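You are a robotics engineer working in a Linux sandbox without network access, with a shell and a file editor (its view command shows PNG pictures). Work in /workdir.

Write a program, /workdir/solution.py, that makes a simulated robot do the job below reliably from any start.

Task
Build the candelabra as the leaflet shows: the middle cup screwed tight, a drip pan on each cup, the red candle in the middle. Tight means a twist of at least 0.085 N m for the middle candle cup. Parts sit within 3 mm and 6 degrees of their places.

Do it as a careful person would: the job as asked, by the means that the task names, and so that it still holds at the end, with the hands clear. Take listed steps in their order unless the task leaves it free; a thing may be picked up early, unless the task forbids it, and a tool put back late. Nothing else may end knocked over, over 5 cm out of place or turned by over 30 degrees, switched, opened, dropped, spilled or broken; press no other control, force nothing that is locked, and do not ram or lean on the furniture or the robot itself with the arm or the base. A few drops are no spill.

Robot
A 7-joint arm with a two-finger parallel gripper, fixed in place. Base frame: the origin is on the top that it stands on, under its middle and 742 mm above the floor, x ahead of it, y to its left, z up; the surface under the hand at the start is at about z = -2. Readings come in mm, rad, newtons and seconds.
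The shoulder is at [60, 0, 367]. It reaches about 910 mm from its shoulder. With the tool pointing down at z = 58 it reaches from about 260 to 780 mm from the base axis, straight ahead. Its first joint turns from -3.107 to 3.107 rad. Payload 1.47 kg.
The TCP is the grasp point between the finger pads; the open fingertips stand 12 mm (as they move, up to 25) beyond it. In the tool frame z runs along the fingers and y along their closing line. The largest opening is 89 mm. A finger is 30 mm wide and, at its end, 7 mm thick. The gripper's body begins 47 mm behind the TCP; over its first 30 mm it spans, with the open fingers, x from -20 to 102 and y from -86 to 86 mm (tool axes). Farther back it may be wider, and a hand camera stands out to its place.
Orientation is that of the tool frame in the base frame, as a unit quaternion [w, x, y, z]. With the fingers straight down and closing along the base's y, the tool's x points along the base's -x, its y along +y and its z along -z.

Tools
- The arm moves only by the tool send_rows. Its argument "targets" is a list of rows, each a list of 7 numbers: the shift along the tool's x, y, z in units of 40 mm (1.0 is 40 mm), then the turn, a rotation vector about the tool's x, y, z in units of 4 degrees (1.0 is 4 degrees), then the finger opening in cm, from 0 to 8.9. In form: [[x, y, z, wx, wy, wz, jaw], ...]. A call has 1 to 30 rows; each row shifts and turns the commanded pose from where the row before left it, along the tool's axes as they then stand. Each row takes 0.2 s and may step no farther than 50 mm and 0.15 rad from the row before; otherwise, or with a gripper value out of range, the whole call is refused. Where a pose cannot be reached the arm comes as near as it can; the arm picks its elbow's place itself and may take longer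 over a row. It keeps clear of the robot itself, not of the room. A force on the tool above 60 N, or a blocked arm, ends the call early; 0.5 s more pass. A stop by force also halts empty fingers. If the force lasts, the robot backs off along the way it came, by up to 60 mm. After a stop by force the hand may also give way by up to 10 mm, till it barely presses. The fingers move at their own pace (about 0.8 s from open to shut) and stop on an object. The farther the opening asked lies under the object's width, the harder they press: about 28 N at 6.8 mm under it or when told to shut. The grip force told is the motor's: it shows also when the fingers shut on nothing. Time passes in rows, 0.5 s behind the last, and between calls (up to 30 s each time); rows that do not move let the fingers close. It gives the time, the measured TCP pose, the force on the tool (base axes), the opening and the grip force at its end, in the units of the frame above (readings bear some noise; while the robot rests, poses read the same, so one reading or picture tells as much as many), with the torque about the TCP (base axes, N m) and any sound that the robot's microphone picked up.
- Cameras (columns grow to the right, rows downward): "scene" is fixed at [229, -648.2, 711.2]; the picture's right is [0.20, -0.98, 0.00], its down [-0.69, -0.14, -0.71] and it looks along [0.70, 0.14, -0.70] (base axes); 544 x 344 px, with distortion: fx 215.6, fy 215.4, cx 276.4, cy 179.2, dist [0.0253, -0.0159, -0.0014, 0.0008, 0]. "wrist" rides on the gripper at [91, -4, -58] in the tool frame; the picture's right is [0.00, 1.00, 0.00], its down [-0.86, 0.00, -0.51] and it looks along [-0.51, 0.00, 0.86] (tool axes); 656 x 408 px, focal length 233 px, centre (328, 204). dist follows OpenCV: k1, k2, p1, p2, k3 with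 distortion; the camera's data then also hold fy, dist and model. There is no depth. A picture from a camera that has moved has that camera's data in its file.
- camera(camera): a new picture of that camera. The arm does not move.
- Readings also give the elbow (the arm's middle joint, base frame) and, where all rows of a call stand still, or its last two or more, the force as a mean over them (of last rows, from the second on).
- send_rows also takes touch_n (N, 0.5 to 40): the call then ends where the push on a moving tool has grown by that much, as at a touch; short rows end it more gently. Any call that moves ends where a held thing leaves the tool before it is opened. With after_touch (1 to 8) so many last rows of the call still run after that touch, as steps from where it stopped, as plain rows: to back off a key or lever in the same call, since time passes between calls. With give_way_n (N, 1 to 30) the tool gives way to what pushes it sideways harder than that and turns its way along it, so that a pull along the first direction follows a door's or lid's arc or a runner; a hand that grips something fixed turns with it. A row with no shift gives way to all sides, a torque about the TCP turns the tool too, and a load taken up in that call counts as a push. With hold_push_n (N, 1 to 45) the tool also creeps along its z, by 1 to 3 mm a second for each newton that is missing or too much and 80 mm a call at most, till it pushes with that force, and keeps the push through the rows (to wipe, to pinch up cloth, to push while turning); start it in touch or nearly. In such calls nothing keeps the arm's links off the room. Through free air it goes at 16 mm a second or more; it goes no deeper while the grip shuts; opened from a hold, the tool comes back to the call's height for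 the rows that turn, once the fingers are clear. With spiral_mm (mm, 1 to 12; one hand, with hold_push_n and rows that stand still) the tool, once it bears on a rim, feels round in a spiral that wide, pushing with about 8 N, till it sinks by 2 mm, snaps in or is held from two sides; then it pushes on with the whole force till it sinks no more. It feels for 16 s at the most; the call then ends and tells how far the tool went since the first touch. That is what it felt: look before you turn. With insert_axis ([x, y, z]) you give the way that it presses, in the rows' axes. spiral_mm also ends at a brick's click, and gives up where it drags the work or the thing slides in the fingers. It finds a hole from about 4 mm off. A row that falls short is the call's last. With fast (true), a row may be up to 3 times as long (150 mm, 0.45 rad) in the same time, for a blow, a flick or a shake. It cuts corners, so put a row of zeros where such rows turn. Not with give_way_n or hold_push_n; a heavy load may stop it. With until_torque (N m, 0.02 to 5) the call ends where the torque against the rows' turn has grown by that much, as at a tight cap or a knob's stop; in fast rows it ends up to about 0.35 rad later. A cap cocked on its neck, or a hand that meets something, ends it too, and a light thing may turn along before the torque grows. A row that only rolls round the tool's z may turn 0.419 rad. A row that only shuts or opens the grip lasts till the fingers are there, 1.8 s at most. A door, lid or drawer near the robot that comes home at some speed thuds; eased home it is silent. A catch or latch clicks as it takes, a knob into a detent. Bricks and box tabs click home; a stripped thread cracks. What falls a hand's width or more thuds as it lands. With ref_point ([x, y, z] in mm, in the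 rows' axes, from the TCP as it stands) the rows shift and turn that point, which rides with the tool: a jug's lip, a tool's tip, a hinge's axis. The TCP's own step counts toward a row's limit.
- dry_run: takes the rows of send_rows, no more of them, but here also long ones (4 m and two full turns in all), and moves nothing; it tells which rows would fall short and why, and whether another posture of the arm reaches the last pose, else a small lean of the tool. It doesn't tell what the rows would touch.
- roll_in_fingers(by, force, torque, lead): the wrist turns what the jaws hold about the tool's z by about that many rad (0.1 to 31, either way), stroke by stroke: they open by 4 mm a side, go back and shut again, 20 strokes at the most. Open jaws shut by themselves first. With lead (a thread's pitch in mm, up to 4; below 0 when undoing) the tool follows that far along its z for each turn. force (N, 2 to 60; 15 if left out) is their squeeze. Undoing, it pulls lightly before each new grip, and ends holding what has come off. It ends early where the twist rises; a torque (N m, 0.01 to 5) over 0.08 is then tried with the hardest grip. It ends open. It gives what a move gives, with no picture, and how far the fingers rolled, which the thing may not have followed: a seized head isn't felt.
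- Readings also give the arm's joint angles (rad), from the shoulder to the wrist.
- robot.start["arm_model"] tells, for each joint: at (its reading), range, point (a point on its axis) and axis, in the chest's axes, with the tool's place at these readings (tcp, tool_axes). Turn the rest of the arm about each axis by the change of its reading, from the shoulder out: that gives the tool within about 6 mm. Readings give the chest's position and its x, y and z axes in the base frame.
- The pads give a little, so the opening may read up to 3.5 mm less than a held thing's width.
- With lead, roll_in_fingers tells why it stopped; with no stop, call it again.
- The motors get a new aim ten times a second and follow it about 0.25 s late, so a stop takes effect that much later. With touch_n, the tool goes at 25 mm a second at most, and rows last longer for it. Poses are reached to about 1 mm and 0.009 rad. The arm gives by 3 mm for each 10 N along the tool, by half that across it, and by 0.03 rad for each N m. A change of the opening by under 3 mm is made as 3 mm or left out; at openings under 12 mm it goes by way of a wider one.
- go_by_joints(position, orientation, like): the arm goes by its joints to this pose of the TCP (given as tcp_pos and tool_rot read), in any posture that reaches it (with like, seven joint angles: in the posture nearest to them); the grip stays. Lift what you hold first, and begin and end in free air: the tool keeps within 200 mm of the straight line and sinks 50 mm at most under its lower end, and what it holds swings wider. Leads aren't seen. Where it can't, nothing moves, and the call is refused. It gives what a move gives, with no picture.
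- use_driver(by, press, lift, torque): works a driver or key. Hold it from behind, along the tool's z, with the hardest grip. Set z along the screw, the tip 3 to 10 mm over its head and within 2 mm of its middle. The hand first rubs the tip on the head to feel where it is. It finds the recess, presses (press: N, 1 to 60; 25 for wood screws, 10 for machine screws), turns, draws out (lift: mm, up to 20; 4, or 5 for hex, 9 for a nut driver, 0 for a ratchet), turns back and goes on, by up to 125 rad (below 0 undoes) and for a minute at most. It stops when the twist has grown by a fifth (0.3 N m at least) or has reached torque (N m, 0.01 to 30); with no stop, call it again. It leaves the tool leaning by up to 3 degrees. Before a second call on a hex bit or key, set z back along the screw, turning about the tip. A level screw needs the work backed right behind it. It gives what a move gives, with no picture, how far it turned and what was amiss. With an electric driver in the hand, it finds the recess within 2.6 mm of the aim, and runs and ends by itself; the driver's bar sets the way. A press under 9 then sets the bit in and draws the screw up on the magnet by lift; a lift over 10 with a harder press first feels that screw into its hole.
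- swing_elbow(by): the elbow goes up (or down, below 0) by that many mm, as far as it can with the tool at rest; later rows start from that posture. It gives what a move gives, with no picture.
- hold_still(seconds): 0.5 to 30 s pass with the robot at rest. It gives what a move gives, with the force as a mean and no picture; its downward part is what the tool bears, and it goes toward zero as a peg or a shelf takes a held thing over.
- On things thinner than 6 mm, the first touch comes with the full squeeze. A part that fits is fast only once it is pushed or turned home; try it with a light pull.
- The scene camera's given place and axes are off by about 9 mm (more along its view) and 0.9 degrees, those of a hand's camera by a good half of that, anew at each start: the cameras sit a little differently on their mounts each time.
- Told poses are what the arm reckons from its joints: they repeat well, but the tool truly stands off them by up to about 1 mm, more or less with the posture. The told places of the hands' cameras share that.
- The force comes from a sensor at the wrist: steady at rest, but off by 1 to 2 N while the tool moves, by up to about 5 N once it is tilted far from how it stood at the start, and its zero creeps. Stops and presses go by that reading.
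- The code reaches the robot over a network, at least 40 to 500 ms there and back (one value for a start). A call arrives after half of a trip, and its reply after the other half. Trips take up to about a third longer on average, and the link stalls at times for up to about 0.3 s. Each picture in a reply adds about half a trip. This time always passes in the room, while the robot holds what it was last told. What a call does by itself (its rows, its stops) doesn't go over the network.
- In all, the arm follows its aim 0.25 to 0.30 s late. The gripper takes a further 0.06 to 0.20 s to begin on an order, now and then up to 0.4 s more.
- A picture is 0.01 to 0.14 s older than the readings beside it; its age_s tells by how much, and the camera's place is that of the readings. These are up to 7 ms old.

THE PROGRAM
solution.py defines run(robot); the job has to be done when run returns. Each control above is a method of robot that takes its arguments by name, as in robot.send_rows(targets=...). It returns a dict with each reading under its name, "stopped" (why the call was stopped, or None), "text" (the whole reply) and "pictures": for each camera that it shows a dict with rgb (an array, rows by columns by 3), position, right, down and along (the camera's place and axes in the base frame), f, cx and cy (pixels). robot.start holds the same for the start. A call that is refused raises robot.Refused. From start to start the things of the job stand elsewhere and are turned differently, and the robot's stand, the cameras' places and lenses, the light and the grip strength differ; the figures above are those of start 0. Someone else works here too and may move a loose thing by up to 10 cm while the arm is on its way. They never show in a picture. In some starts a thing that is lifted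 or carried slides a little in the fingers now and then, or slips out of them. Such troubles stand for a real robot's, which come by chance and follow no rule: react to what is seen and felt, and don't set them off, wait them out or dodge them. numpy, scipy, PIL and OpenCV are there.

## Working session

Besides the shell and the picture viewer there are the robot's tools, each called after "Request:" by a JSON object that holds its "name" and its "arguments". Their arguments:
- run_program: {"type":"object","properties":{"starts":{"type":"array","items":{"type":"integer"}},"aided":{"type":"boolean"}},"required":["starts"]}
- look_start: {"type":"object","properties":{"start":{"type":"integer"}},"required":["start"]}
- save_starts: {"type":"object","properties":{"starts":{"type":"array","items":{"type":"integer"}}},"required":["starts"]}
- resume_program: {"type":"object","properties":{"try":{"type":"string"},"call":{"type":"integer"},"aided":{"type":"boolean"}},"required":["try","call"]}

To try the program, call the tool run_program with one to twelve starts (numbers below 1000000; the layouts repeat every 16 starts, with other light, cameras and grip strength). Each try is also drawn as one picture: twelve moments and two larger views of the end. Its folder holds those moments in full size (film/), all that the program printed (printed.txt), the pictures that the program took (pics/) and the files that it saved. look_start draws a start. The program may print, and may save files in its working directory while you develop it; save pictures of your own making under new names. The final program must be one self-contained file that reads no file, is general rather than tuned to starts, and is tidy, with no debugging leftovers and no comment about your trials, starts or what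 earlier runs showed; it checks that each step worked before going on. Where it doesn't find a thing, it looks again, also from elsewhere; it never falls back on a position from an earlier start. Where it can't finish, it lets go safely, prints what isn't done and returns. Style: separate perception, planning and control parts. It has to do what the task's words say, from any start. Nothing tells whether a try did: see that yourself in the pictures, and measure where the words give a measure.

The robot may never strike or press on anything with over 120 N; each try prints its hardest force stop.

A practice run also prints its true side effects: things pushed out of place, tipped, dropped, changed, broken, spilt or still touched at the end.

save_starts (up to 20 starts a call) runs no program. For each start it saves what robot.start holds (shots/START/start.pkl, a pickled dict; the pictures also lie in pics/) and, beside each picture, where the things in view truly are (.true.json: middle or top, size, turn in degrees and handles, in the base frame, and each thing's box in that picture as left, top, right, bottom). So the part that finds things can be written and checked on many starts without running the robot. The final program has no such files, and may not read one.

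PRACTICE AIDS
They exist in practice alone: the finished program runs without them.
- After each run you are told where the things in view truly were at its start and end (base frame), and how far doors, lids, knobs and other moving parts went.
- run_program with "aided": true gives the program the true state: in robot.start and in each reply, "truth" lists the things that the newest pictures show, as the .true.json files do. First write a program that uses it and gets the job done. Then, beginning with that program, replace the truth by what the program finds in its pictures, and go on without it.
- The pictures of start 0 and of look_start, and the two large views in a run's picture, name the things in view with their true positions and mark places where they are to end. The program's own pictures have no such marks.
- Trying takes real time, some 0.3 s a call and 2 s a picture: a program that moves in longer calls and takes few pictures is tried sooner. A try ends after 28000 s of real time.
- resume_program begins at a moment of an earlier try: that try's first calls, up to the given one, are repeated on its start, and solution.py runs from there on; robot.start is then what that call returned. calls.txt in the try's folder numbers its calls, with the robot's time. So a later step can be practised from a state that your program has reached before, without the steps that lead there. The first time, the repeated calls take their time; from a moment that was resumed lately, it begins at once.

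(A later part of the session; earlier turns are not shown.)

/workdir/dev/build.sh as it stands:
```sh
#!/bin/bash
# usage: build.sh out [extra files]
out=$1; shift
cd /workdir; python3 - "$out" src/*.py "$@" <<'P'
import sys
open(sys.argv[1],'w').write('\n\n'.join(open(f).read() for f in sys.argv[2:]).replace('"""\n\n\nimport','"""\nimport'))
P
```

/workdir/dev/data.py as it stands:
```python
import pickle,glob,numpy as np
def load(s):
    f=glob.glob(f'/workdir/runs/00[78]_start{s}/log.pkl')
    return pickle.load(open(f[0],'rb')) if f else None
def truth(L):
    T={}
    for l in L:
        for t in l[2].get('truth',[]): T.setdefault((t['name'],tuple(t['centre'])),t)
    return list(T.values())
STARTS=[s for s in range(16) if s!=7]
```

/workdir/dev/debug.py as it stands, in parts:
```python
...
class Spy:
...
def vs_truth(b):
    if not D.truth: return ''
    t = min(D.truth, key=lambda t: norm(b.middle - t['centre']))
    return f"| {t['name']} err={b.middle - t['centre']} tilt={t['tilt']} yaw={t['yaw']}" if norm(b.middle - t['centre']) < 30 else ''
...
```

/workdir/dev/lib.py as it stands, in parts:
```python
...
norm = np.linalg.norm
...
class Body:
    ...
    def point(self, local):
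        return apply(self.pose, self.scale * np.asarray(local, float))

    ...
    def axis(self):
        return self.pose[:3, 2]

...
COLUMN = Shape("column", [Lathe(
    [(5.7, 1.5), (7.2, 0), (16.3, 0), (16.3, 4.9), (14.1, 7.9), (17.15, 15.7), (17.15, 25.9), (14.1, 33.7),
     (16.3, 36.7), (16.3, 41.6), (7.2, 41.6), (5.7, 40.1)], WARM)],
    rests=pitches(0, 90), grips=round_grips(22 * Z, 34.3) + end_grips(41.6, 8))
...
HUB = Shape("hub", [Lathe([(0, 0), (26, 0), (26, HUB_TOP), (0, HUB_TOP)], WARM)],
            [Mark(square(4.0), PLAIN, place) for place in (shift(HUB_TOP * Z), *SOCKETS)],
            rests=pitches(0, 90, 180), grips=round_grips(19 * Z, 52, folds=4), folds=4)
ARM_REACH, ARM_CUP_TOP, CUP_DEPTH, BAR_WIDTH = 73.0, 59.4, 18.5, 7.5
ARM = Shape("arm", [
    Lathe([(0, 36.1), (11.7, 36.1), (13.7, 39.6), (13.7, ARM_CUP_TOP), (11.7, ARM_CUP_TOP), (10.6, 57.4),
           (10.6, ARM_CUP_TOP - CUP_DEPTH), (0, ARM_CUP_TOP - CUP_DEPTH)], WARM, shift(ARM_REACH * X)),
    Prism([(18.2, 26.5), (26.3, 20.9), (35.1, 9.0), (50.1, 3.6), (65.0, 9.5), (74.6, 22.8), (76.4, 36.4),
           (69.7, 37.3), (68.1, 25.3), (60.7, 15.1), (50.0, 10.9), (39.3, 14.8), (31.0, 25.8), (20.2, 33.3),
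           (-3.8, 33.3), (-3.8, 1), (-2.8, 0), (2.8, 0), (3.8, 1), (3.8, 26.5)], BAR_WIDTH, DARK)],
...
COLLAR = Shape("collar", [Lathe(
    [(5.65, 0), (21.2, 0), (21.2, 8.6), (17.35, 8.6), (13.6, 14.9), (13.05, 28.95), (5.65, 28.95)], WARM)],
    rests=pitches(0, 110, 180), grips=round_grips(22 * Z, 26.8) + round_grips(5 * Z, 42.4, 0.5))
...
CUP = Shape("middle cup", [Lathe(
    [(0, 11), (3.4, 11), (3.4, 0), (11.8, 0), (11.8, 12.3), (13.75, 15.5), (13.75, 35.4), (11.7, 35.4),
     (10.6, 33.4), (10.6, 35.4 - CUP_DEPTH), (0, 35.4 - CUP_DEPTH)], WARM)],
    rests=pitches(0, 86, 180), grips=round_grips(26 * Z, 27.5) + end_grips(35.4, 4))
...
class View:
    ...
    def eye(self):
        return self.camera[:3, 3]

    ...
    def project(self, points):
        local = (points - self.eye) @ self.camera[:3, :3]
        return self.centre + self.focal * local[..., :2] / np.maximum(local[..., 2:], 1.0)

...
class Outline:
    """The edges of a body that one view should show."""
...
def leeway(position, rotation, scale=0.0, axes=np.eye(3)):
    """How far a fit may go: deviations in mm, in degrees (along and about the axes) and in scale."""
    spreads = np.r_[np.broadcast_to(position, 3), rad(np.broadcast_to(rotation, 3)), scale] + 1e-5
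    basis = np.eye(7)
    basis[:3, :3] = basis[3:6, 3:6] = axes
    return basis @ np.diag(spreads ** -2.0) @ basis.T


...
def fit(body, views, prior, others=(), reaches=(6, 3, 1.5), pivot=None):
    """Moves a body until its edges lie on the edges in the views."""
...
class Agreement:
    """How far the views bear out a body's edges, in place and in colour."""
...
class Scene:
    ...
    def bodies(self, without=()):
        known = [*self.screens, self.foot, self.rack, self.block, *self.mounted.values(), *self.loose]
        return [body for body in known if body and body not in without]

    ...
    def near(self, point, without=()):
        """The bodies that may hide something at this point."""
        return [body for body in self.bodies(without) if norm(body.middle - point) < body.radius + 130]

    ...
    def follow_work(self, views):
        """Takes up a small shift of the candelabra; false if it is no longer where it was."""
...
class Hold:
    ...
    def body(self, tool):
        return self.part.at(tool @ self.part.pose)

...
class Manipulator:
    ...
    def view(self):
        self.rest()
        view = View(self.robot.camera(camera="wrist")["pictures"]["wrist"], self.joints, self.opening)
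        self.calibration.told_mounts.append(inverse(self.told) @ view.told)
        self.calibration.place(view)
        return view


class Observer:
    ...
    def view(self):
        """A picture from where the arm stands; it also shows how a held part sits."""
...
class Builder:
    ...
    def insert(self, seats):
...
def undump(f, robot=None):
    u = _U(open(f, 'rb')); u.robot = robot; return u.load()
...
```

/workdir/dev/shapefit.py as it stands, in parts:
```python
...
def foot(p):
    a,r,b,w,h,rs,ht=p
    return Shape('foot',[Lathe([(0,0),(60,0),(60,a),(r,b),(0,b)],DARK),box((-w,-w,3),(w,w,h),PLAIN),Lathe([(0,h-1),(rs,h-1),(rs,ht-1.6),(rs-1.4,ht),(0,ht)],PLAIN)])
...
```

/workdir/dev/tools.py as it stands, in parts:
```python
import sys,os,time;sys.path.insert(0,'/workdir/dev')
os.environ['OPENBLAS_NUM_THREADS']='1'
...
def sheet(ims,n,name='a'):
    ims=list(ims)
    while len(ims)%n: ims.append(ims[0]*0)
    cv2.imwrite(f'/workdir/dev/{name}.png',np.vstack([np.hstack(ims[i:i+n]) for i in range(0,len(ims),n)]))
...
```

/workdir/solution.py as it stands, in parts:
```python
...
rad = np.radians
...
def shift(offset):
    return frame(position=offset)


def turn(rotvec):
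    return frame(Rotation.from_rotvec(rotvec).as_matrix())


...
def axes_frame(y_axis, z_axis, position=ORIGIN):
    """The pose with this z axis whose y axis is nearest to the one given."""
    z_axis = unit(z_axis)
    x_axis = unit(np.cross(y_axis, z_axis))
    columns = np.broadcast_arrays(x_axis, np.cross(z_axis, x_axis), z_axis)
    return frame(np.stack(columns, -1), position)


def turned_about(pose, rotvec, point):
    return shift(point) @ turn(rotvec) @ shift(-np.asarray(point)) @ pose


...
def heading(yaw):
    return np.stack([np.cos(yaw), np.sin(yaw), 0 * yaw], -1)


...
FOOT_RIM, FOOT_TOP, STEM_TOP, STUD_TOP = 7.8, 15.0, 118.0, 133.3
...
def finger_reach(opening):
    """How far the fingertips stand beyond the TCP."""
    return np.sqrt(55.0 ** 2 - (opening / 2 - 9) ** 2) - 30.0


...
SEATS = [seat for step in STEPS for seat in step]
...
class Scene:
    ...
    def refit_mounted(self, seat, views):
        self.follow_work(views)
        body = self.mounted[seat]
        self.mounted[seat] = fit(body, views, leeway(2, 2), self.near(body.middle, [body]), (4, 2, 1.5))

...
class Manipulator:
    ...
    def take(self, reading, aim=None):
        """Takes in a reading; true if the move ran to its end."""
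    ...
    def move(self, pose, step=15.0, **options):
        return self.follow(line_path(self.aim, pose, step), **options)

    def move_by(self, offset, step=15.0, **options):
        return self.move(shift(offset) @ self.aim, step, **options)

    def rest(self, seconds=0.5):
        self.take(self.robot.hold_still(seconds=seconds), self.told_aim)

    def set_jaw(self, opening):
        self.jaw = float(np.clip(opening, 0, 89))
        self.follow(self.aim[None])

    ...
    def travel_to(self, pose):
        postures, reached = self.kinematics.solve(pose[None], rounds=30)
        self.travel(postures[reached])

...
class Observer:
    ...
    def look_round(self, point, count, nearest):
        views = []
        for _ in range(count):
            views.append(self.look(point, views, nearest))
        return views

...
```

```bash
cd /workdir && for s in 3 7; do echo "#### $s"; grep -E "lower|refit_mounted|spiral|Pick\(" runs/012_start$s/log.txt | grep -v "\] grasp" | cut -c1-330; grep -v -E "^(chest|joint|elbow|tool_rot|gripper_w)" runs/012_start$s/log.txt | tail -42 | head -32 | cut -c1-300; done
```

```text
#### 3
[69] pick  -> Pick(cost=1.7 grip=[ 0.  0. 22.] z=[ 0.43  0.25 -0.87] x=[0.75 0.43 0.5 ] way=[ 0.  0. 60.] seat)  cpu=1.2
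[93] lower [P[501.07  66.43  46.4 ] [122.78 106.90 0]] -> 0.56  
[104] refit_mounted [column [v24 v25]] -> None <column [510.2   61.71  30.35] s=1.038 tilt=1.6 yaw=-60.3 | wooden column err=[ 0.2   0.71 -0.65] tilt=1 yaw=172.0> off=[ 0.61  0.69 -0.29] 
[115] pick  -> Pick(cost=1.3 grip=[ 0.  0. 19.] z=[-0.13  0.48 -0.87] x=[-0.22  0.84  0.5 ] way=[ 0.  0. 60.] seat)  
[136] lower [P[507.53  53.8   84.87] [79.60 63.72 0]] -> 0.85  
[144] refit_mounted [hub [v32 v33]] -> None <hub [508.69  61.17  66.11] s=1.038 tilt=1.3 yaw=-30.7 | brass hub err=[-0.31  0.17 -0.89] tilt=1 yaw=149.0> off=[-0.15  0.01 -0.52] 
[151] pick  -> Pick(cost=5.2 grip=[ 0.  0. 17.] z=[ 1. -0. -0.] x=[0. 0. 1.] way=[ 0.  0. 60.] table)  
[171] lower [P[510.91 249.59  65.13] [0]] -> 0.07  
[181] pick  -> Pick(cost=2.4 grip=[33.   0.  17.6] z=[ 0.12 -0.   -0.99] x=[0.99 0.   0.12] way=[ 0.  0. 60.] seat)  
[202] lower [P[537.11 108.29  95.55] [27.50 0]] -> -1.93  
[210] refit_mounted [second arm [v45 v46]] -> None <arm [539.17 112.1   84.19] s=1.038 tilt=1.4 yaw=59.3 | candle arm err=[0.17 0.1  0.19] tilt=1 yaw=59.0> off=[-0.27 -1.06  1.08] 
[217] pick  -> Pick(cost=1.7 grip=[33.   0.  17.6] z=[ 0.29 -0.   -0.96] x=[0.96 0.   0.29] way=[ 0.  0. 60.] seat)  
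[239] lower [P[554.51  32.56  81.29] [27.50 0]] -> -0.49  
[247] refit_mounted [first arm [v53 v54]] -> None <arm [559.29  30.3   82.47] s=1.038 tilt=2.9 yaw=-30.6 | candle arm err=[ 0.29  0.3  -0.53] tilt=2 yaw=-31.0> off=[-0.85  0.8   1.08] 
[254] pick  -> Pick(cost=1.4 grip=[33.   0.  17.6] z=[ 0.12  0.   -0.99] x=[-0.99 -0.   -0.12] way=[ 0.  0. 60.] seat)  
[276] lower [P[464.68  86.06  85.08] [27.50 0]] -> 31.76  
[277]     send n=1 sum=[ 0. -0.  0.] {'hold_push_n': 4, 'spiral_mm': 2.5, 'insert_axis': [0.33792287262467363, 0.018233442795618313, 0.9409971893777384]} t=503 p=[464.8  83.6 110.8] F=[ 2.  -2.   2.2] w=8.0  {'the tool went since the first touch': [-0.9, -2.0, -6.2]} clock: 503.2
[278] lower [P[464.71  83.91  85.08] [27.50 0]] -> 24.36  
[268]     send n=22 sum=[-140.88   35.82  -12.42]  t=476 p=[462.4  86.3 201.8] F=[ 0.7  0.  -2. ] w=8.0   
[269]     go_b dq=0.01 dp=0.3 t=478 p=[462.3  86.5 139. ] F=[ 0.5 -0.4 -1.9] w=8.0   
[270]     hold  t=479 p=[462.2  86.4 139.1] F=[ 0.4 -0.2 -1.7] w=8.0   
[271] hold 0.71 moved [ 0.51  0.08 -0.66] deg [0.02 0.46 0.08] <arm [454.75  91.15 142.15] s=1.038 tilt=0.9 yaw=149.5 | candle arm err=[ 0.75 -0.85  0.15] tilt=2 yaw=149.0>
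[271] view 59
[271] follow_work [[v59]] -> True <foot [506.6   61.23  62.67] s=1.038 tilt=0.0 yaw=59.3 | candelabra foot err=[-0.4   0.23 -0.33] tilt=0 yaw=60.0> 
[271] follow_seat [third arm [v59]] -> True P[491.25  70.24  53.32] 
[272]     send n=2 sum=[ 2.49  0.1  19.58]  t=481 p=[461.9  87.2 119. ] F=[ 0.3 -0.7 -1.5] w=8.0   
[273]     hold  t=482 p=[462.1  87.2 119.4] F=[ 0.2 -0.7 -1.4] w=8.0   
[274] hold 0.66 moved [ 2.23 -0.01 -3.23] deg [-0.02 10.76  0.01] <arm [452.62  93.51 116.59] s=1.038 tilt=10.0 yaw=149.3 | candle arm err=[-1.38  1.51 -5.41] tilt=2 yaw=149.0>
[274] view 60
[274] follow_work [[v60]] -> True <foot [506.8   61.42  62.67] s=1.038 tilt=0.0 yaw=59.3 | candelabra foot err=[-0.2   0.42 -0.33] tilt=0 yaw=60.0> 
[274] follow_seat [third arm [v60]] -> True P[491.57  70.51  53.41] 
[275]     send n=2 sum=[ 3.47 -0.4   2.72]  t=484 p=[465.9  85.3 117.3] F=[ 0.9 -0.5 -0.1] w=8.0   
[276]     send n=29 sum=[11.64  0.56 32.76] {'touch_n': 3.0} t=486 p=[466.   85.4 117.2] F=[ 0.5 -1.2  0.4] w=8.0 stopped in row 5: TOUCH's line, as far along as the tool got  
[276] lower [P[464.68  86.06  85.08] [27.50 0]] -> 31.76  
[277]     send n=1 sum=[ 0. -0.  0.] {'hold_push_n': 4, 'spiral_mm': 2.5, 'insert_axis': [0.33792287262467363, 0.018233442795618313, 0.9409971893777384]} t=503 p=[464.8  83.6 110.8] F=[ 2.  -2.   2.2] w=8.0  {'the tool went since the first touch': [-0.9, -2.0, -6.2]} clock: 503.2
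tcp_pos: [464.8, 83.6, 110.8]
ft_force: [2.0, -2.0, 2.2]
mean force: [0.77, -0.67, 1.99]
torque: [-0.09, -0.05, -0.08]
gripper_force: 28.4
the tool went since the first touch: [-0.9, -2.0, -6.2]
[278]     send n=19 sum=[ 9.86  0.48 27.95] {'touch_n': 3.0} t=504 p=[464.   84.  109.8] F=[ 0.4  0.  -1.7] w=8.0 stopped in row 2: TOUCH's line, as far along as the tool got  
[278] lower [P[464.71  83.91  85.08] [27.50 0]] -> 24.36  
[278] insert SETBACK the third arm sticks
[278] Traceback (most recent call last):
  File "solution.py", line 2243, in run
    try: b.advance(b.scene.open_seats())
         ~~~~~~~~~^^^^^^^^^^^^^^^^^^^^^^
  File "solution.py", line 2233, in _advance
    return _f(s, *a)
#### 7
[64] pick  -> Pick(cost=1.7 grip=[ 0.  0. 22.] z=[-0.35  0.35 -0.87] x=[ 0.61 -0.61 -0.5 ] way=[ 0.  0. 60.] seat)  cpu=1.2
[83] lower [P[395.29  80.9   46.19] [121.73 105.99 0]] -> -0.27  
[91] refit_mounted [column [v24 v25]] -> None <column [388.65  85.62  29.31] s=1.029 tilt=1.6 yaw=10.2 | wooden column err=[-0.35 -0.38  0.31] tilt=2 yaw=-175.0> off=[ 0.69 -0.11  0.14] 
[99] pick  -> Pick(cost=1.4 grip=[ 0.  0. 19.] z=[ 0.35  0.35 -0.87] x=[0.61 0.61 0.5 ] way=[ 0.  0. 60.] seat)  cpu=1.1
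[122] lower [P[389.27  77.89  83.43] [78.93 63.18 0]] -> 0.20  
[130] refit_mounted [hub [v32 v33]] -> None <hub [387.86  85.65  64.67] s=1.029 tilt=1.3 yaw=55.4 | brass hub err=[-1.14 -0.35 -0.33] tilt=1 yaw=56.0> off=[ 0.46  0.05 -0.18] 
[138] pick  -> Pick(cost=1.6 grip=[33.   0.  17.6] z=[ 0.12  0.   -0.99] x=[-0.99 -0.   -0.12] way=[ 0.  0. 60.] seat)  
[158] lower [P[358.53  43.33  76.53] [27.27 0]] -> 26.05  
[159]     send n=1 sum=[ 0.  0. -0.] {'hold_push_n': 4, 'spiral_mm': 2.5, 'insert_axis': [0.14086357405187397, -0.02294923683288026, 0.9897629957161893]} t=299 p=[358.3  43.3  76.4] F=[ 0.4 -2.2  3.9] w=7.9  {'the tool went since the first touch': [-1.5, -1.2, -0.6]} clock: 298.6
[160] lower [P[358.21  42.92  76.53] [27.27 0]] -> -0.14  
[168] refit_mounted [third arm [v40 v41]] -> None <arm [351.55  34.32  80.59] s=1.029 tilt=2.9 yaw=-125.0 | candle arm err=[-0.45 -0.68 -0.41] tilt=2 yaw=-125.0> off=[0.43 0.88 0.5 ] 
[177] pick  -> Pick(cost=4.7 grip=[ 0.  0. 17.] z=[ 0.77  0.   -0.64] x=[-0.64  0.   -0.77] way=[-46.75   3.16  37.48] table)  
[194] lower [P[588.41  64.2   58.41] [0]] -> -0.40  
[203] pick  -> Pick(cost=1.4 grip=[33.   0.  17.6] z=[ 0.29  0.   -0.96] x=[-0.96 -0.   -0.29] way=[ 0.  0. 60.] seat)  
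[225] lower [P[339.78 115.07  79.15] [27.27 0]] -> 25.42  
[226]     send n=1 sum=[ 0. -0.  0.] {'hold_push_n': 4, 'spiral_mm': 2.5, 'insert_axis': [0.2809271344762545, 0.009602478364034646, 0.9596810636185262]} t=424 p=[342.6 113.3  78.9] F=[ 2.  -0.1  3.3] w=7.9  {'the tool went since the first touch': [1.9, -2.0, -0.9]} clock: 423.7
[227] lower [P[342.6  112.85  79.15] [27.27 0]] -> -0.48  
[235] refit_mounted [second arm [v53 v54]] -> None <arm [336.56 116.92  80.46] s=1.029 tilt=2.8 yaw=145.4 | candle arm err=[-0.44 -1.08 -0.54] tilt=2 yaw=145.0> off=[ 0.62 -0.82  0.49] 
[242] pick  -> Pick(cost=2.3 grip=[33.   0.  17.6] z=[ 0.12 -0.   -0.99] x=[0.99 0.   0.12] way=[ 0.  0. 60.] seat)  
[262] lower [P[430.94  52.26  91.06] [27.27 0]] -> 23.90  
[263]     send n=1 sum=[ 0. -0. -0.] {'hold_push_n': 4, 'spiral_mm': 2.5, 'insert_axis': [-0.09954312780816052, 0.015981057881740538, 0.9949049061655288]} t=493 p=[428.1  53.7 105.2] F=[-0.2 -2.2  4.4] w=7.9  {'the tool went since the first touch': [-3.3, 0.8, -1.5]} clock: 492.6
[264] lower [P[428.03  53.25  91.06] [27.27 0]] -> 14.00  
[254]     go_b dq=0.01 dp=0.9 t=465 p=[431.7  53.  211.2] F=[-0.1 -0.3 -0.7] w=7.9   
[255]     go_b dq=0.02 dp=0.4 t=466 p=[431.2  52.2 147.4] F=[ 0.  -0.4 -0.9] w=7.9   
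[256]     hold  t=467 p=[431.3  52.2 147.7] F=[-0.2 -0.3 -0.9] w=7.9   
[257] hold 0.67 moved [1.43 0.02 2.57] deg [ 0.01  2.23 -0.03] <arm [435.93  48.67 140.21] s=1.029 tilt=3.4 yaw=-34.1 | candle arm err=[-0.07 -1.33 -0.79] tilt=2 yaw=-34.0>
[257] view 59
[257] follow_work [[v59]] -> True <foot [386.41  83.21  60.92] s=1.029 tilt=0.0 yaw=56.0 | candelabra foot err=[-0.59 -0.79 -0.08] tilt=0 yaw=-35.0> 
[257] follow_seat [fourth arm [v59]] -> True P[401.26  73.48  52.13] 
[258]     send n=2 sum=[-2.66 -0.27 18.64]  t=469 p=[431.4  52.6 128.3] F=[ 0.1 -0.2 -0.7] w=7.9   
[259]     hold  t=470 p=[431.4  52.3 128.8] F=[ 0.4  0.  -0.7] w=7.9   
[260] hold 0.66 moved [-0.03  0.01 -0.17] deg [ 0.03 -0.1   0.  ] <arm [435.76  49.3  121.3 ] s=1.029 tilt=1.4 yaw=-34.1 | candle arm err=[-0.24 -0.7  -0.7 ] tilt=1 yaw=-34.0>
[260] view 60
[260] follow_work [[v60]] -> True <foot [386.19  83.28  60.92] s=1.029 tilt=0.0 yaw=55.8 | candelabra foot err=[-0.81 -0.72 -0.08] tilt=0 yaw=-35.0> 
[260] follow_seat [fourth arm [v60]] -> True P[401.01  73.5   52.13] 
[261]     send n=1 sum=[-0.95  0.32  7.04]  t=471 p=[430.8  52.9 122. ] F=[ 0.3 -0.2 -1. ] w=7.9   
[262]     send n=28 sum=[-3.51  0.49 34.38] {'touch_n': 3.0} t=474 p=[431.4  52.7 115.1] F=[ 0.5 -0.3 -0.7] w=7.9 stopped in row 12: TOUCH's line, as far along as the tool got  
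[262] lower [P[430.94  52.26  91.06] [27.27 0]] -> 23.90  
[263]     send n=1 sum=[ 0. -0. -0.] {'hold_push_n': 4, 'spiral_mm': 2.5, 'insert_axis': [-0.09954312780816052, 0.015981057881740538, 0.9949049061655288]} t=493 p=[428.1  53.7 105.2] F=[-0.2 -2.2  4.4] w=7.9  {'the tool went since the first touch': [-3.3, 0.8, -1.5]} clock: 492.6
tcp_pos: [428.1, 53.7, 105.2]
ft_force: [-0.2, -2.2, 4.4]
mean force: [0.01, -0.55, 3.04]
torque: [0.01, 0.04, 0.08]
gripper_force: 27.9
the tool went since the first touch: [-3.3, 0.8, -1.5]
[264]     send n=16 sum=[-1.84  0.27 18.1 ] {'touch_n': 3.0} t=494 p=[428.   53.8 105.2] F=[ 0.4 -0.4  1.5] w=7.9 stopped in row 2: TOUCH's line, as far along as the tool got  
[264] lower [P[428.03  53.25  91.06] [27.27 0]] -> 14.00  
[264] insert SETBACK the fourth arm sticks
[264] Traceback (most recent call last):
  File "solution.py", line 2243, in run
    try: b.advance(b.scene.open_seats())
         ~~~~~~~~~^^^^^^^^^^^^^^^^^^^^^^
  File "solution.py", line 2233, in _advance
    return _f(s, *a)
```

```bash
cd /workdir && cat > dev/vv.py <<'E'
import sys;sys.path.insert(0,'/workdir/dev')
from tools import *
# usage: vv.py run:view[,view..] ... [-z half]  draws the model over logged views
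ims=[];args=sys.argv[1:];half=None;raw='-r' in args
if raw: args.remove('-r')
if '-z' in args: i=args.index('-z');half=float(args[i+1]);del args[i:i+2]
for a in args:
    r,ns=a.split(':')
    for n in ns.split(','):
        v,S,h,T=undump(f'/workdir/runs/{r}/v/{n}.pkl')
        hand=v.hand[:1];bs=[b for b in S.bodies(S.screens)]+([h.body(v.tool)] if h else []);v.hand=hand
        if half:
            c=v.project(h.body(v.tool).middle) if h else v.centre;size=(500,500);k=250/half
        else: c=v.centre;size=(984,612);k=1.5
        M=np.c_[np.eye(2)*k,np.array(size)/2-k*c]
        im=cv2.warpAffine((255*(v.rgb[:,:,::-1]/255.)**.75).astype(np.uint8),M,size,flags=cv2.INTER_CUBIC)
        for b in ([] if raw else bs):
            o=Outline(v,b,[x for x in bs if x is not b and norm(x.middle-b.middle)<200])
            for p in o.pixels: cv2.circle(im,tuple(((p*k+M[:,2])*16).astype(int)),12,(255,255,0) if h and b is bs[-1] else (0,255,0),-1,cv2.LINE_AA,4)
        cv2.putText(im,f'{r}:{n}',(4,14),0,.5,(255,0,255),1);ims.append(im)
sheet(ims,min(len(ims),3 if half else 2))
E
dev/build.sh dev/lib.py dev/debug.py; timeout 200 python3 dev/vv.py 012_start3:60,52,44 012_start7:60,39 012_start11:55 -z 110
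```

```text
(no output)
```

View /workdir/dev/a.png

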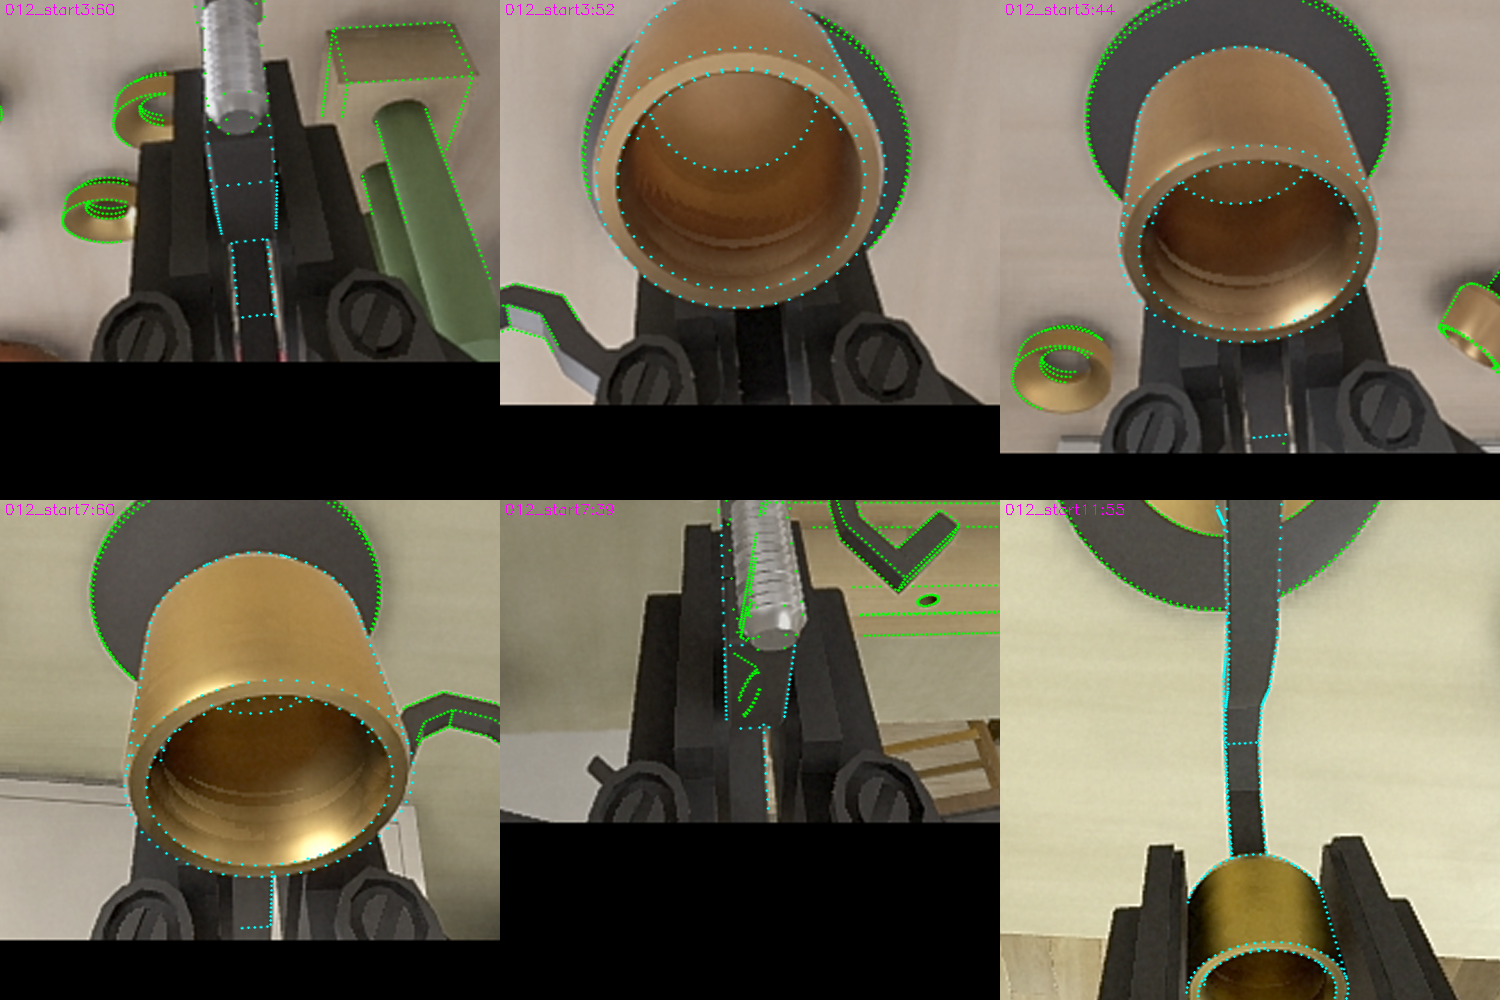

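```bash
cd /workdir && timeout 200 python3 dev/vv.py 012_start3:59,60 012_start7:39 012_start11:39
```

```text
(no output)
```

View /workdir/dev/a.png

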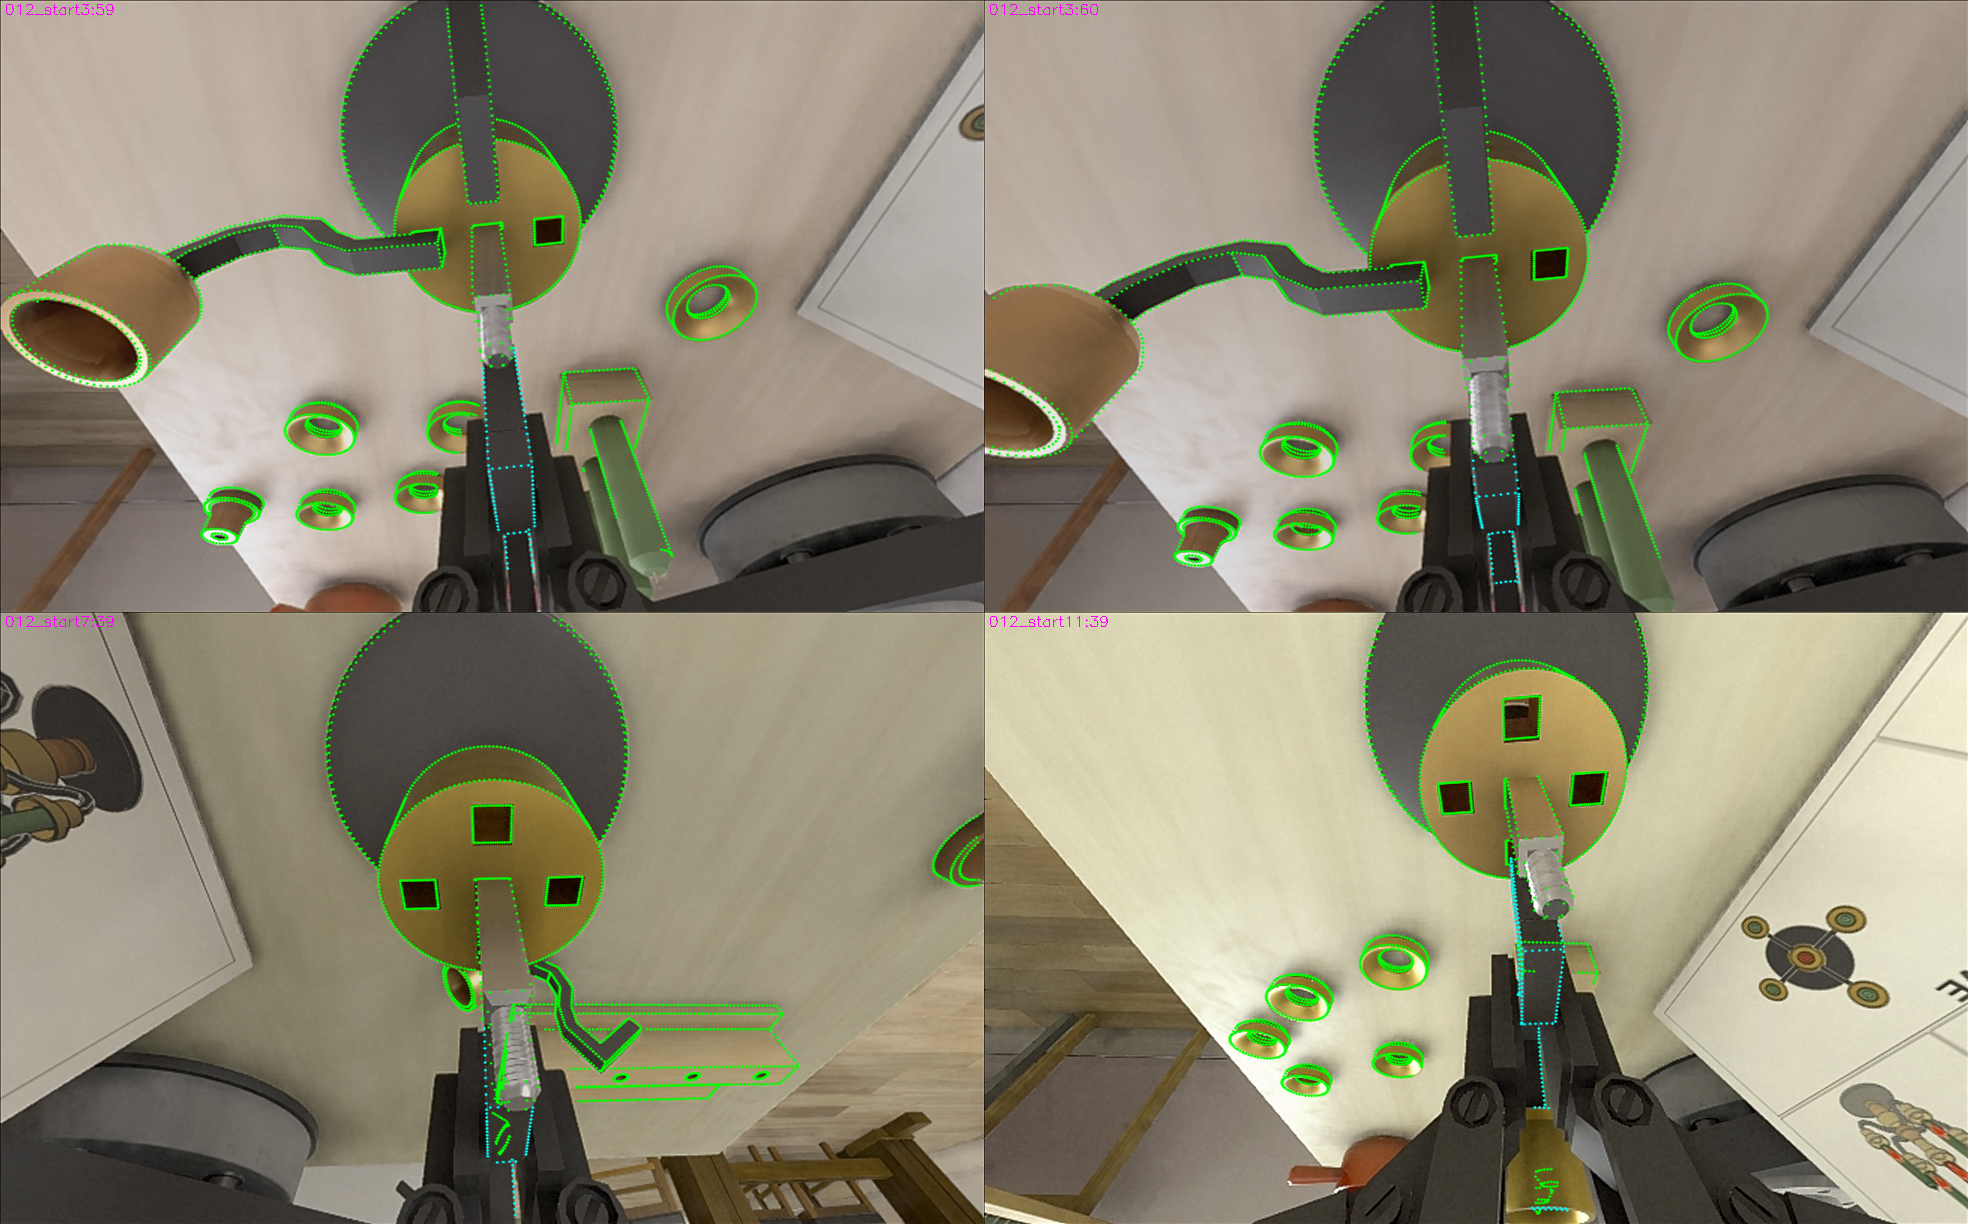

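```bash
cd /workdir && cat > dev/t11.py <<'E'
import sys;sys.path.insert(0,'/workdir/dev')
from tools import *
r=sys.argv[1]
for a in sys.argv[2:]:
    ns=[int(x) for x in a.split(',')]
    L=[undump(f'/workdir/runs/{r}/v/{n}.pkl') for n in ns];V=[l[0] for l in L];S=L[-1][1];T=L[-1][3]
    lib.log=lambda *a:None
    S.follow_work(V);out=[]
    for seat,b in S.mounted.items():
        if b.shape in (COLUMN,HUB,ARM,COLLAR,CUP):
            f=fit(b,V,leeway(2,3),S.near(b.middle,[b]),(3,2,1.5,1.5));A=Agreement(f,V,S.near(b.middle,[b]))
            p=f.point([ARM_REACH,0,ARM_CUP_TOP]) if b.shape is ARM else f.position
            q=(p-S.foot.position)/S.foot.scale
            out.append(f"{seat.name[:6]} {np.degrees(f.axis[:2]).round(1)} {('r%.1f z%.1f'%(norm(q[:2]),q[2])) if b.shape is ARM else q.round(1)}")
    print(ns,' | '.join(out))
E
timeout 300 python3 dev/t11.py 012_start11 24,25 32,33 40,41 48,49 56,57 64,65 72,73 88,89 128,129 168,169; timeout 300 python3 dev/t11.py 012_start7 24,25 32,33 40,41 53,54;timeout 300 python3 dev/t11.py 012_start3 24,25 32,33 45,46 53,54; python3 -c "
import json;print(json.load(open('/workdir/shots/0/pics/000_wrist.true.json')))" | cut -c1-1500; ls shots/0/pics start0 start0/pics
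```

```text
[24, 25] column [0.5 1.2] [-0.1 -0.6 15.4]
[32, 33] column [1.4 1. ] [-0.1 -0.6 15.3] | hub [0.  1.3] [-0.  -0.3 56.4]
[40, 41] column [0.5 1.4] [ 0.2 -0.7 15.5] | hub [0.8 0.8] [-0.3 -0.1 56.5] | third  [-1.1  2.6] r91.2 z114.2
[48, 49] column [-0.1  1.1] [ 0.3 -0.7 15.2] | hub [-0.5  1.2] [ 0.1 -0.3 56.6] | third  [-2.1  2. ] r91.5 z114.1 | fourth [-2.3 -0.3] r90.6 z115.7
[56, 57] column [0.8 1.1] [ 0.4 -0.5 15.2] | hub [-0.3  1.1] [ 0.1 -0.3 56.1] | third  [-1.  3.] r91.5 z113.6 | fourth [-2.2  0.1] r90.2 z117.2 | second [1.4 2.5] r91.5 z113.8
[64, 65] column [0.6 1.1] [-0.1 -0.6 15.4] | hub [0.2 1.8] [-0.1 -0.4 56.5] | third  [-1.1  2.6] r91.3 z114.3 | fourth [-1.5  0.3] r89.8 z117.6 | second [1.4 2.5] r91.1 z114.3 | first  [1.2 0.6] r89.4 z117.6
[72, 73] column [0.3 1.3] [ 0.4 -0.8 15.2] | hub [0.1 1.7] [-0.  -0.5 56.5] | third  [-1.2  2.8] r91.1 z114.1 | fourth [-1.2  0.3] r89.4 z117.9 | second [1.3 2.6] r91.2 z114.2 | first  [0.9 0.6] r89.4 z117.9 | collar [0.  1.7] [ 0.2 -0.5 92.2]
[88, 89] column [0.2 1.3] [ 0.4 -0.9 15.3] | hub [-0.   1.5] [-0.1 -0.5 56.2] | third  [0.1 2. ] r90.8 z114.6 | fourth [-0.9  0.6] r89.6 z117.8 | second [1.2 2.9] r91.3 z113.7 | first  [1.3 0.5] r89.9 z116.8 | collar [-0.   1.5] [ 0.1 -0.3 91.9] | middle [-0.3 -0.4] [  0.2   0.1 121.2]
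[128, 129] column [0.6 1.4] [ 0.3 -0.5 15.4] | hub [0.5 1.7] [-0.3 -0.4 56.5] | third  [-1.4  3.3] r91.6 z113.7 | fourth [-1.9  0.5] r90.3 z117.1 | second [0.6 3.4] r91.1 z114.1 | first  [1.4 1. ] r89.6 z117.5 | collar [0.  1.3] [-0.1 -0.2 91.9] | middle [-0.8 -0.9] [  0.3   0.3 121.6]
[168, 169] column [0.2 1.2] [ 0.4 -0.8 15.3] | hub [0.1 1.5] [ 0.1 -0.5 56.5] | third  [-0.9  2.3] r90.0 z114.3 | fourth [-1.1  0.2] r89.9 z117.5 | second [0.9 2.3] r90.8 z114.7 | first  [1.5 0.4] r90.6 z116.9 | collar [0.1 1.6] [ 0.3 -0.4 92.1] | middle [-0.6 -0.5] [  0.   -0.4 121.6]
[24, 25] column [-1.7  0.3] [ 0.7 -0.1 15.2]
[32, 33] column [-1.7  0.1] [ 0.7  0.  14.7] | hub [-1.3  0.1] [ 0.5  0.  56.4]
[40, 41] column [-1.8  0.3] [ 0.8 -0.2 15.2] | hub [-0.9  0.1] [ 0.2  0.  56.5] | third  [-2.4 -1.7] r91.4 z113.9
[53, 54] column [-1.7  0.3] [ 1.1  0.1 15.1] | hub [-1.3 -0. ] [ 0.4 -0.  56.2] | third  [-2.1 -1.3] r91.1 z114.2 | second [-2.6  1. ] r91.4 z113.8
[24, 25] column [-0.1 -1.7] [ 0.6  0.7 14.7]
[32, 33] column [ 0.  -1.7] [ 0.4  0.8 14.5] | hub [ 0.3 -1.3] [-0.2  0.  56.1]
[45, 46] column [ 0.1 -1.7] [ 0.1  0.6 14.8] | hub [ 0.9 -1.1] [-0.3  0.1 56.5] | second [1.1 1. ] r90.2 z116.3
[53, 54] column [-0.1 -1.8] [ 0.2  0.6 15. ] | hub [ 1.  -0.7] [-0.2 -0.  56.5] | second [1.7 0.3] r89.9 z117.1 | first  [ 2.3 -1.8] r91.6 z113.8
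{'time_s': 0.0, 'things': [{'name': 'candelabra foot', 'centre': [608.0, -259.0, 72.0], 'size': [134.0, 134.0, 149.0], 'yaw': 98.0, 'tilt': 0, 'foot_top_z': [-2.0, 147.0], 'box': [262, 192, 326, 275]}, {'name': 'wooden column', 'centre': [750.0, -273.0, 21.0], 'size': [38.0, 38.0, 46.0], 'yaw': -53.0, 'tilt': 0, 'foot_top_z': [-2.0, 44.0], 'box': [282, 263, 300, 290]}, {'name': 'brass hub', 'centre': [492.0, -137.0, 14.0], 'size': [58.0, 58.0, 31.0], 'yaw': 52.0, 'tilt': 0, 'foot_top_z': [-2.0, 29.0], 'box': [340, 154, 374, 190]}, {'name': 'candle arm', 'centre': [414.0, -546.0, 32.0], 'size': [102.0, 31.0, 67.0], 'yaw': -28.0, 'tilt': 52, 'foot_top_z': [-29.0, 93.0], 'box': [69, 95, 120, 159]}, {'name': 'candle arm', 'centre': [427.0, -265.0, 32.0], 'size': [102.0, 31.0, 67.0], 'yaw': 136.0, 'tilt': 52, 'foot_top_z': [-29.0, 93.0], 'box': [253, 105, 308, 169]}, {'name': 'candle arm', 'centre': [610.0, -512.0, 32.0], 'size': [102.0, 31.0, 67.0], 'yaw': -119.0, 'tilt': 52, 'foot_top_z': [-29.0, 93.0], 'box': [140, 211, 189, 252]}, {'name': 'candle arm', 'centre': [316.0, -330.0, 9.0], 'size': [102.0, 31.0, 67.0], 'yaw': -24.0, 'tilt': 90, 'foot_top_z': [-13.0, 31.0], 'box': [206, 4, 248, 102]}, {'name': 'flanged wooden collar', 'centre': [532.0, -56.0, 14.0], 'size': [47.0, 47.0, 32.0], 'yaw': 117.0, 'tilt': 0, 'foot_top_z': [-2.0, 30.0], 'box': [383, 177, 409, 203]}, {'name': 'drip pan', 'centre': [646.0, -373.0, 6.0], 'size': [51.0, 51.0, 16.0], 'yaw': -23.0, 'tilt': 0, 'foo
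shots/0/pics:
000_scene.json
000_scene.png
000_scene.true.json
000_wrist.json
000_wrist.png
000_wrist.true.json

start0:
pics

start0/pics:
000_scene.json
000_scene.png
000_wrist.json
000_wrist.png
```

```bash
cd /workdir && grep -h "refit_mounted \[column" runs/01[01]*/log.txt | cut -c1-220; cat > dev/t12.py <<'E'
import sys;sys.path.insert(0,'/workdir/dev')
from tools import *
ims=[]
for r,n in [('012_start11',13),('012_start11',15),('012_start7',14),('012_start11',24),('012_start7',24),('012_start7',25)]:
    v,S,h,T=undump(f'/workdir/runs/{r}/v/{n}.pkl')
    c=v.project(S.foot.point(20*Z));k=5
    M=np.c_[np.eye(2)*k,250-k*c]
    ims.append(cv2.warpAffine((255*np.clip(v.rgb[:,:,::-1]/160.,0,1)**.8).astype(np.uint8),M,(500,500),flags=cv2.INTER_CUBIC))
sheet(ims,3)
E
timeout 100 python3 dev/t12.py
```

```text
(no output)
```

View /workdir/dev/a.png

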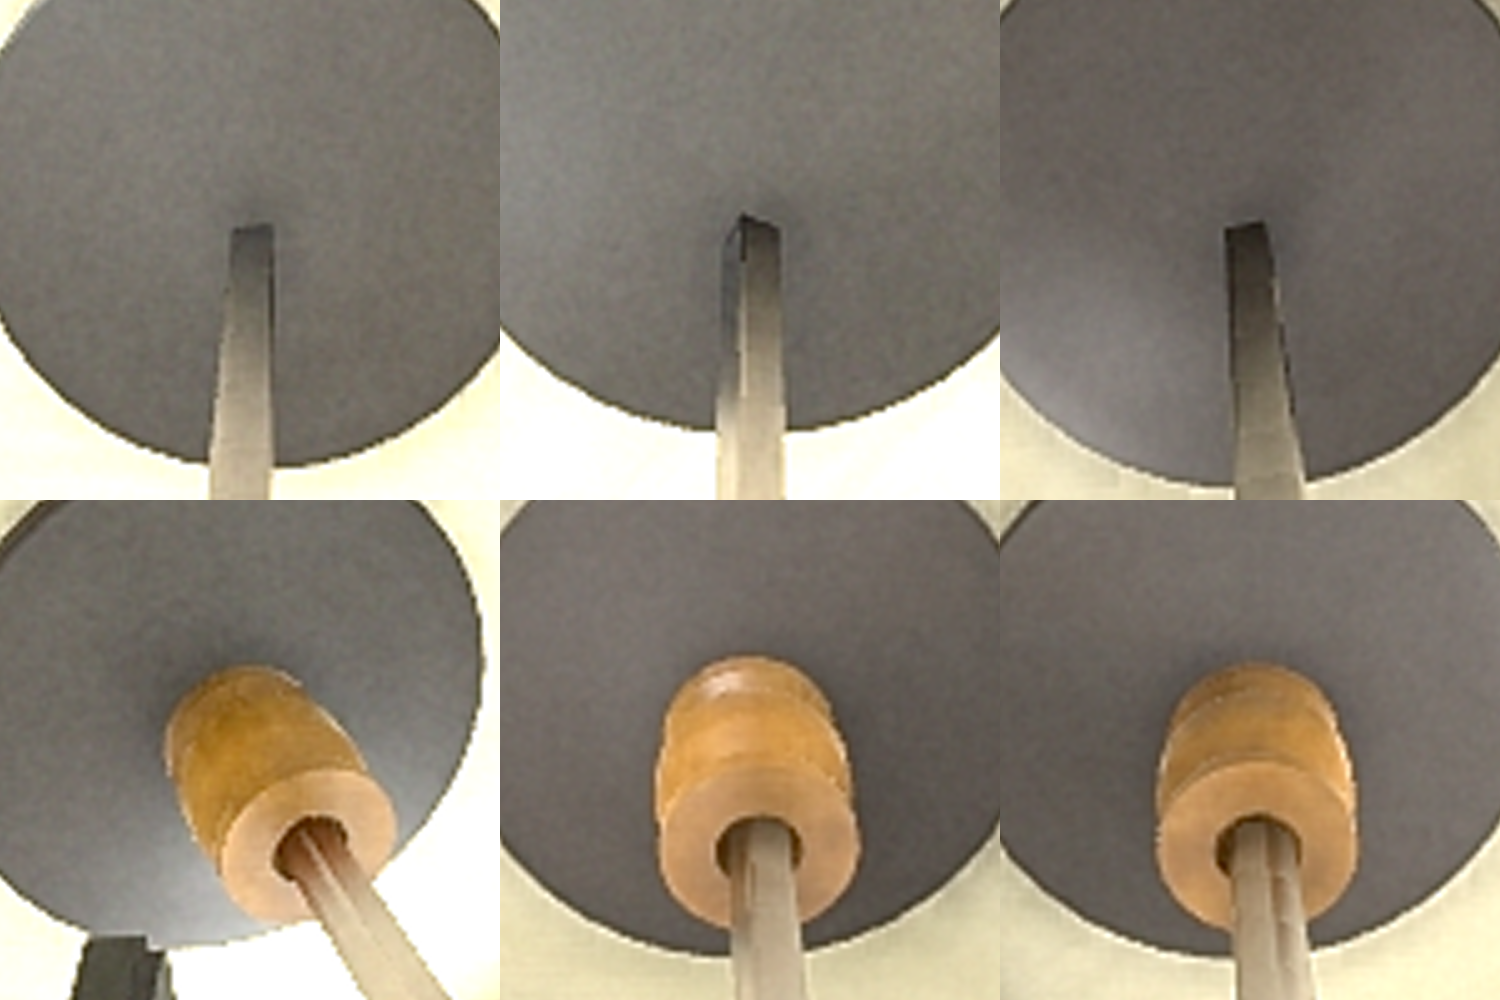

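```bash
cd /workdir && cat > dev/e9.py <<'E'
def run(robot):
    r = Spy(robot); b = undump('/workdir/runs/012_start11/v/state94.pkl', r); arm, S, ob = b.arm, b.scene, b.observer
    arm.take(r.hold_still(seconds=0.5)); seat = SEATS[0]
    def meas(tag):
        V = ob.look_round(S.mounted[seat].middle, 2, 170); S.refit_mounted(seat, V); c = S.mounted[seat]
        print(tag, np.degrees(c.axis[:2]).round(1), (c.position - S.foot.position).round(1), vs_truth(c))
    meas('start')
    for az in (-100, 170, 80):
        d = heading(rad(az)); arm.set_jaw(0)
        top = S.foot.point((FOOT_TOP + COLUMN.height) * Z) + 17 * d + finger_reach(0) * Z
        tool = shift(top) @ axes_frame(d, -Z)
        if tool[0, 0] < -0.5: tool = tool @ turn(np.pi * Z)
        tool = turned_about(tool, rad(25) * np.cross(Z, d), top - finger_reach(0) * Z)
        arm.travel_to(shift(40 * Z) @ tool); arm.move(shift(8 * Z) @ tool, touch_n=5); arm.move(shift(-6 * Z) @ tool, 0.5, touch_n=6); arm.rest()
        print('press', az, arm.force, (arm.tool - tool)[:3, 3]); ob.view(); print(vs_truth(S.mounted[seat]))
        arm.move_by(40 * Z); arm.set_jaw(89); meas('after')
E
dev/build.sh solution.py dev/debug.py dev/e9.py; sed -n 92,97p runs/012_start11/calls.txt | cut -c1-150; grep -A14 -E "^\[8[0-9]\] hold" runs/012_start11/log.txt | cut -c1-220 | tail -18
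```

```text
92 153.6 s go_by_joints
93 154.6 s hold_still
94 154.7 s camera
95 156.0 s send_rows
96 157.4 s go_by_joints
97 158.5 s hold_still
[80] follow_seat [column [v22]] -> True P[ 454.47 -106.68   14.37] 
[81]     send n=2 sum=[-8.13 -0.06 17.25]  t=130 p=[ 460.  -102.1  184.3] F=[ 0.  -0.5  0.4] w=34.0   
[82]     hold  t=131 p=[ 459.9 -102.1  184.2] F=[ 0.  -0.3  0.2] w=34.0   
[83] hold 0.84 moved [-0.07  0.01  0.06] deg [-0.03 -0.   -0.02] <column [ 454.05 -107.28  167.04] s=1.025 tilt=0.1 yaw=-105.9 | wooden column err=[0.05 0.72 0.04] tilt=0 yaw=36.0>
[83] view 23
[83] follow_work [[v23]] -> True <foot [ 454.33 -106.66   67.33] s=1.025 tilt=0.0 yaw=43.9 | candelabra foot err=[-0.67  1.34 -0.67] tilt=0 yaw=-135.0> 
[83] follow_seat [column [v23]] -> True P[ 454.33 -106.66   14.37] 
[84]     send n=1 sum=[-3.35  0.13  6.04]  t=132 p=[ 459.4 -101.7  177.2] F=[0.  0.1 0.2] w=34.0   
[85]     send n=30 sum=[-26.56   0.08  46.03] {'touch_n': 3.0} t=138 p=[ 460.2 -102.1  123.9] F=[-0.3 -0.1  0.3] w=34.0   
[86]     send n=30 sum=[-37.54   0.12  65.05] {'touch_n': 3.0} t=144 p=[ 460.  -102.2   53.1] F=[-0.4 -0.4  0.4] w=34.0 stopped in row 25: TOUCH's line, as far along as the tool got  
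[86] lower [P[ 460.3  -100.8    52.25] [121.30 105.61 0]] -> 0.35  
[87]     send n=1 sum=[ 0.  0. -0.]  t=145 p=[ 460.  -102.2   53. ] F=[-0.3 -0.6  0.3] w=50.8   
[88]     send n=16 sum=[  75.59    0.02 -131.06]  t=148 p=[ 459.7 -101.2  204.3] F=[-0.5 -0.3  0.4] w=50.8   
[88] release [151.30] -> <column [ 453.96 -107.45   36.04] s=1.025 tilt=0.0 yaw=-106.0 >  
[89]     go_b dq=0.03 dp=0.7 t=150 p=[ 465.8 -150.6  164.4] F=[-0.4 -0.2  0.6] w=50.8   
[90]     hold  t=152 p=[ 465.6 -150.3  164.6] F=[-0.4 -0.1  0.5] w=50.8   
[91] view 24
[92]     go_b dq=0.00 dp=0.8 t=154 p=[497.3 -95.4 165.2] F=[-0.3 -0.2  0.4] w=50.8   
```

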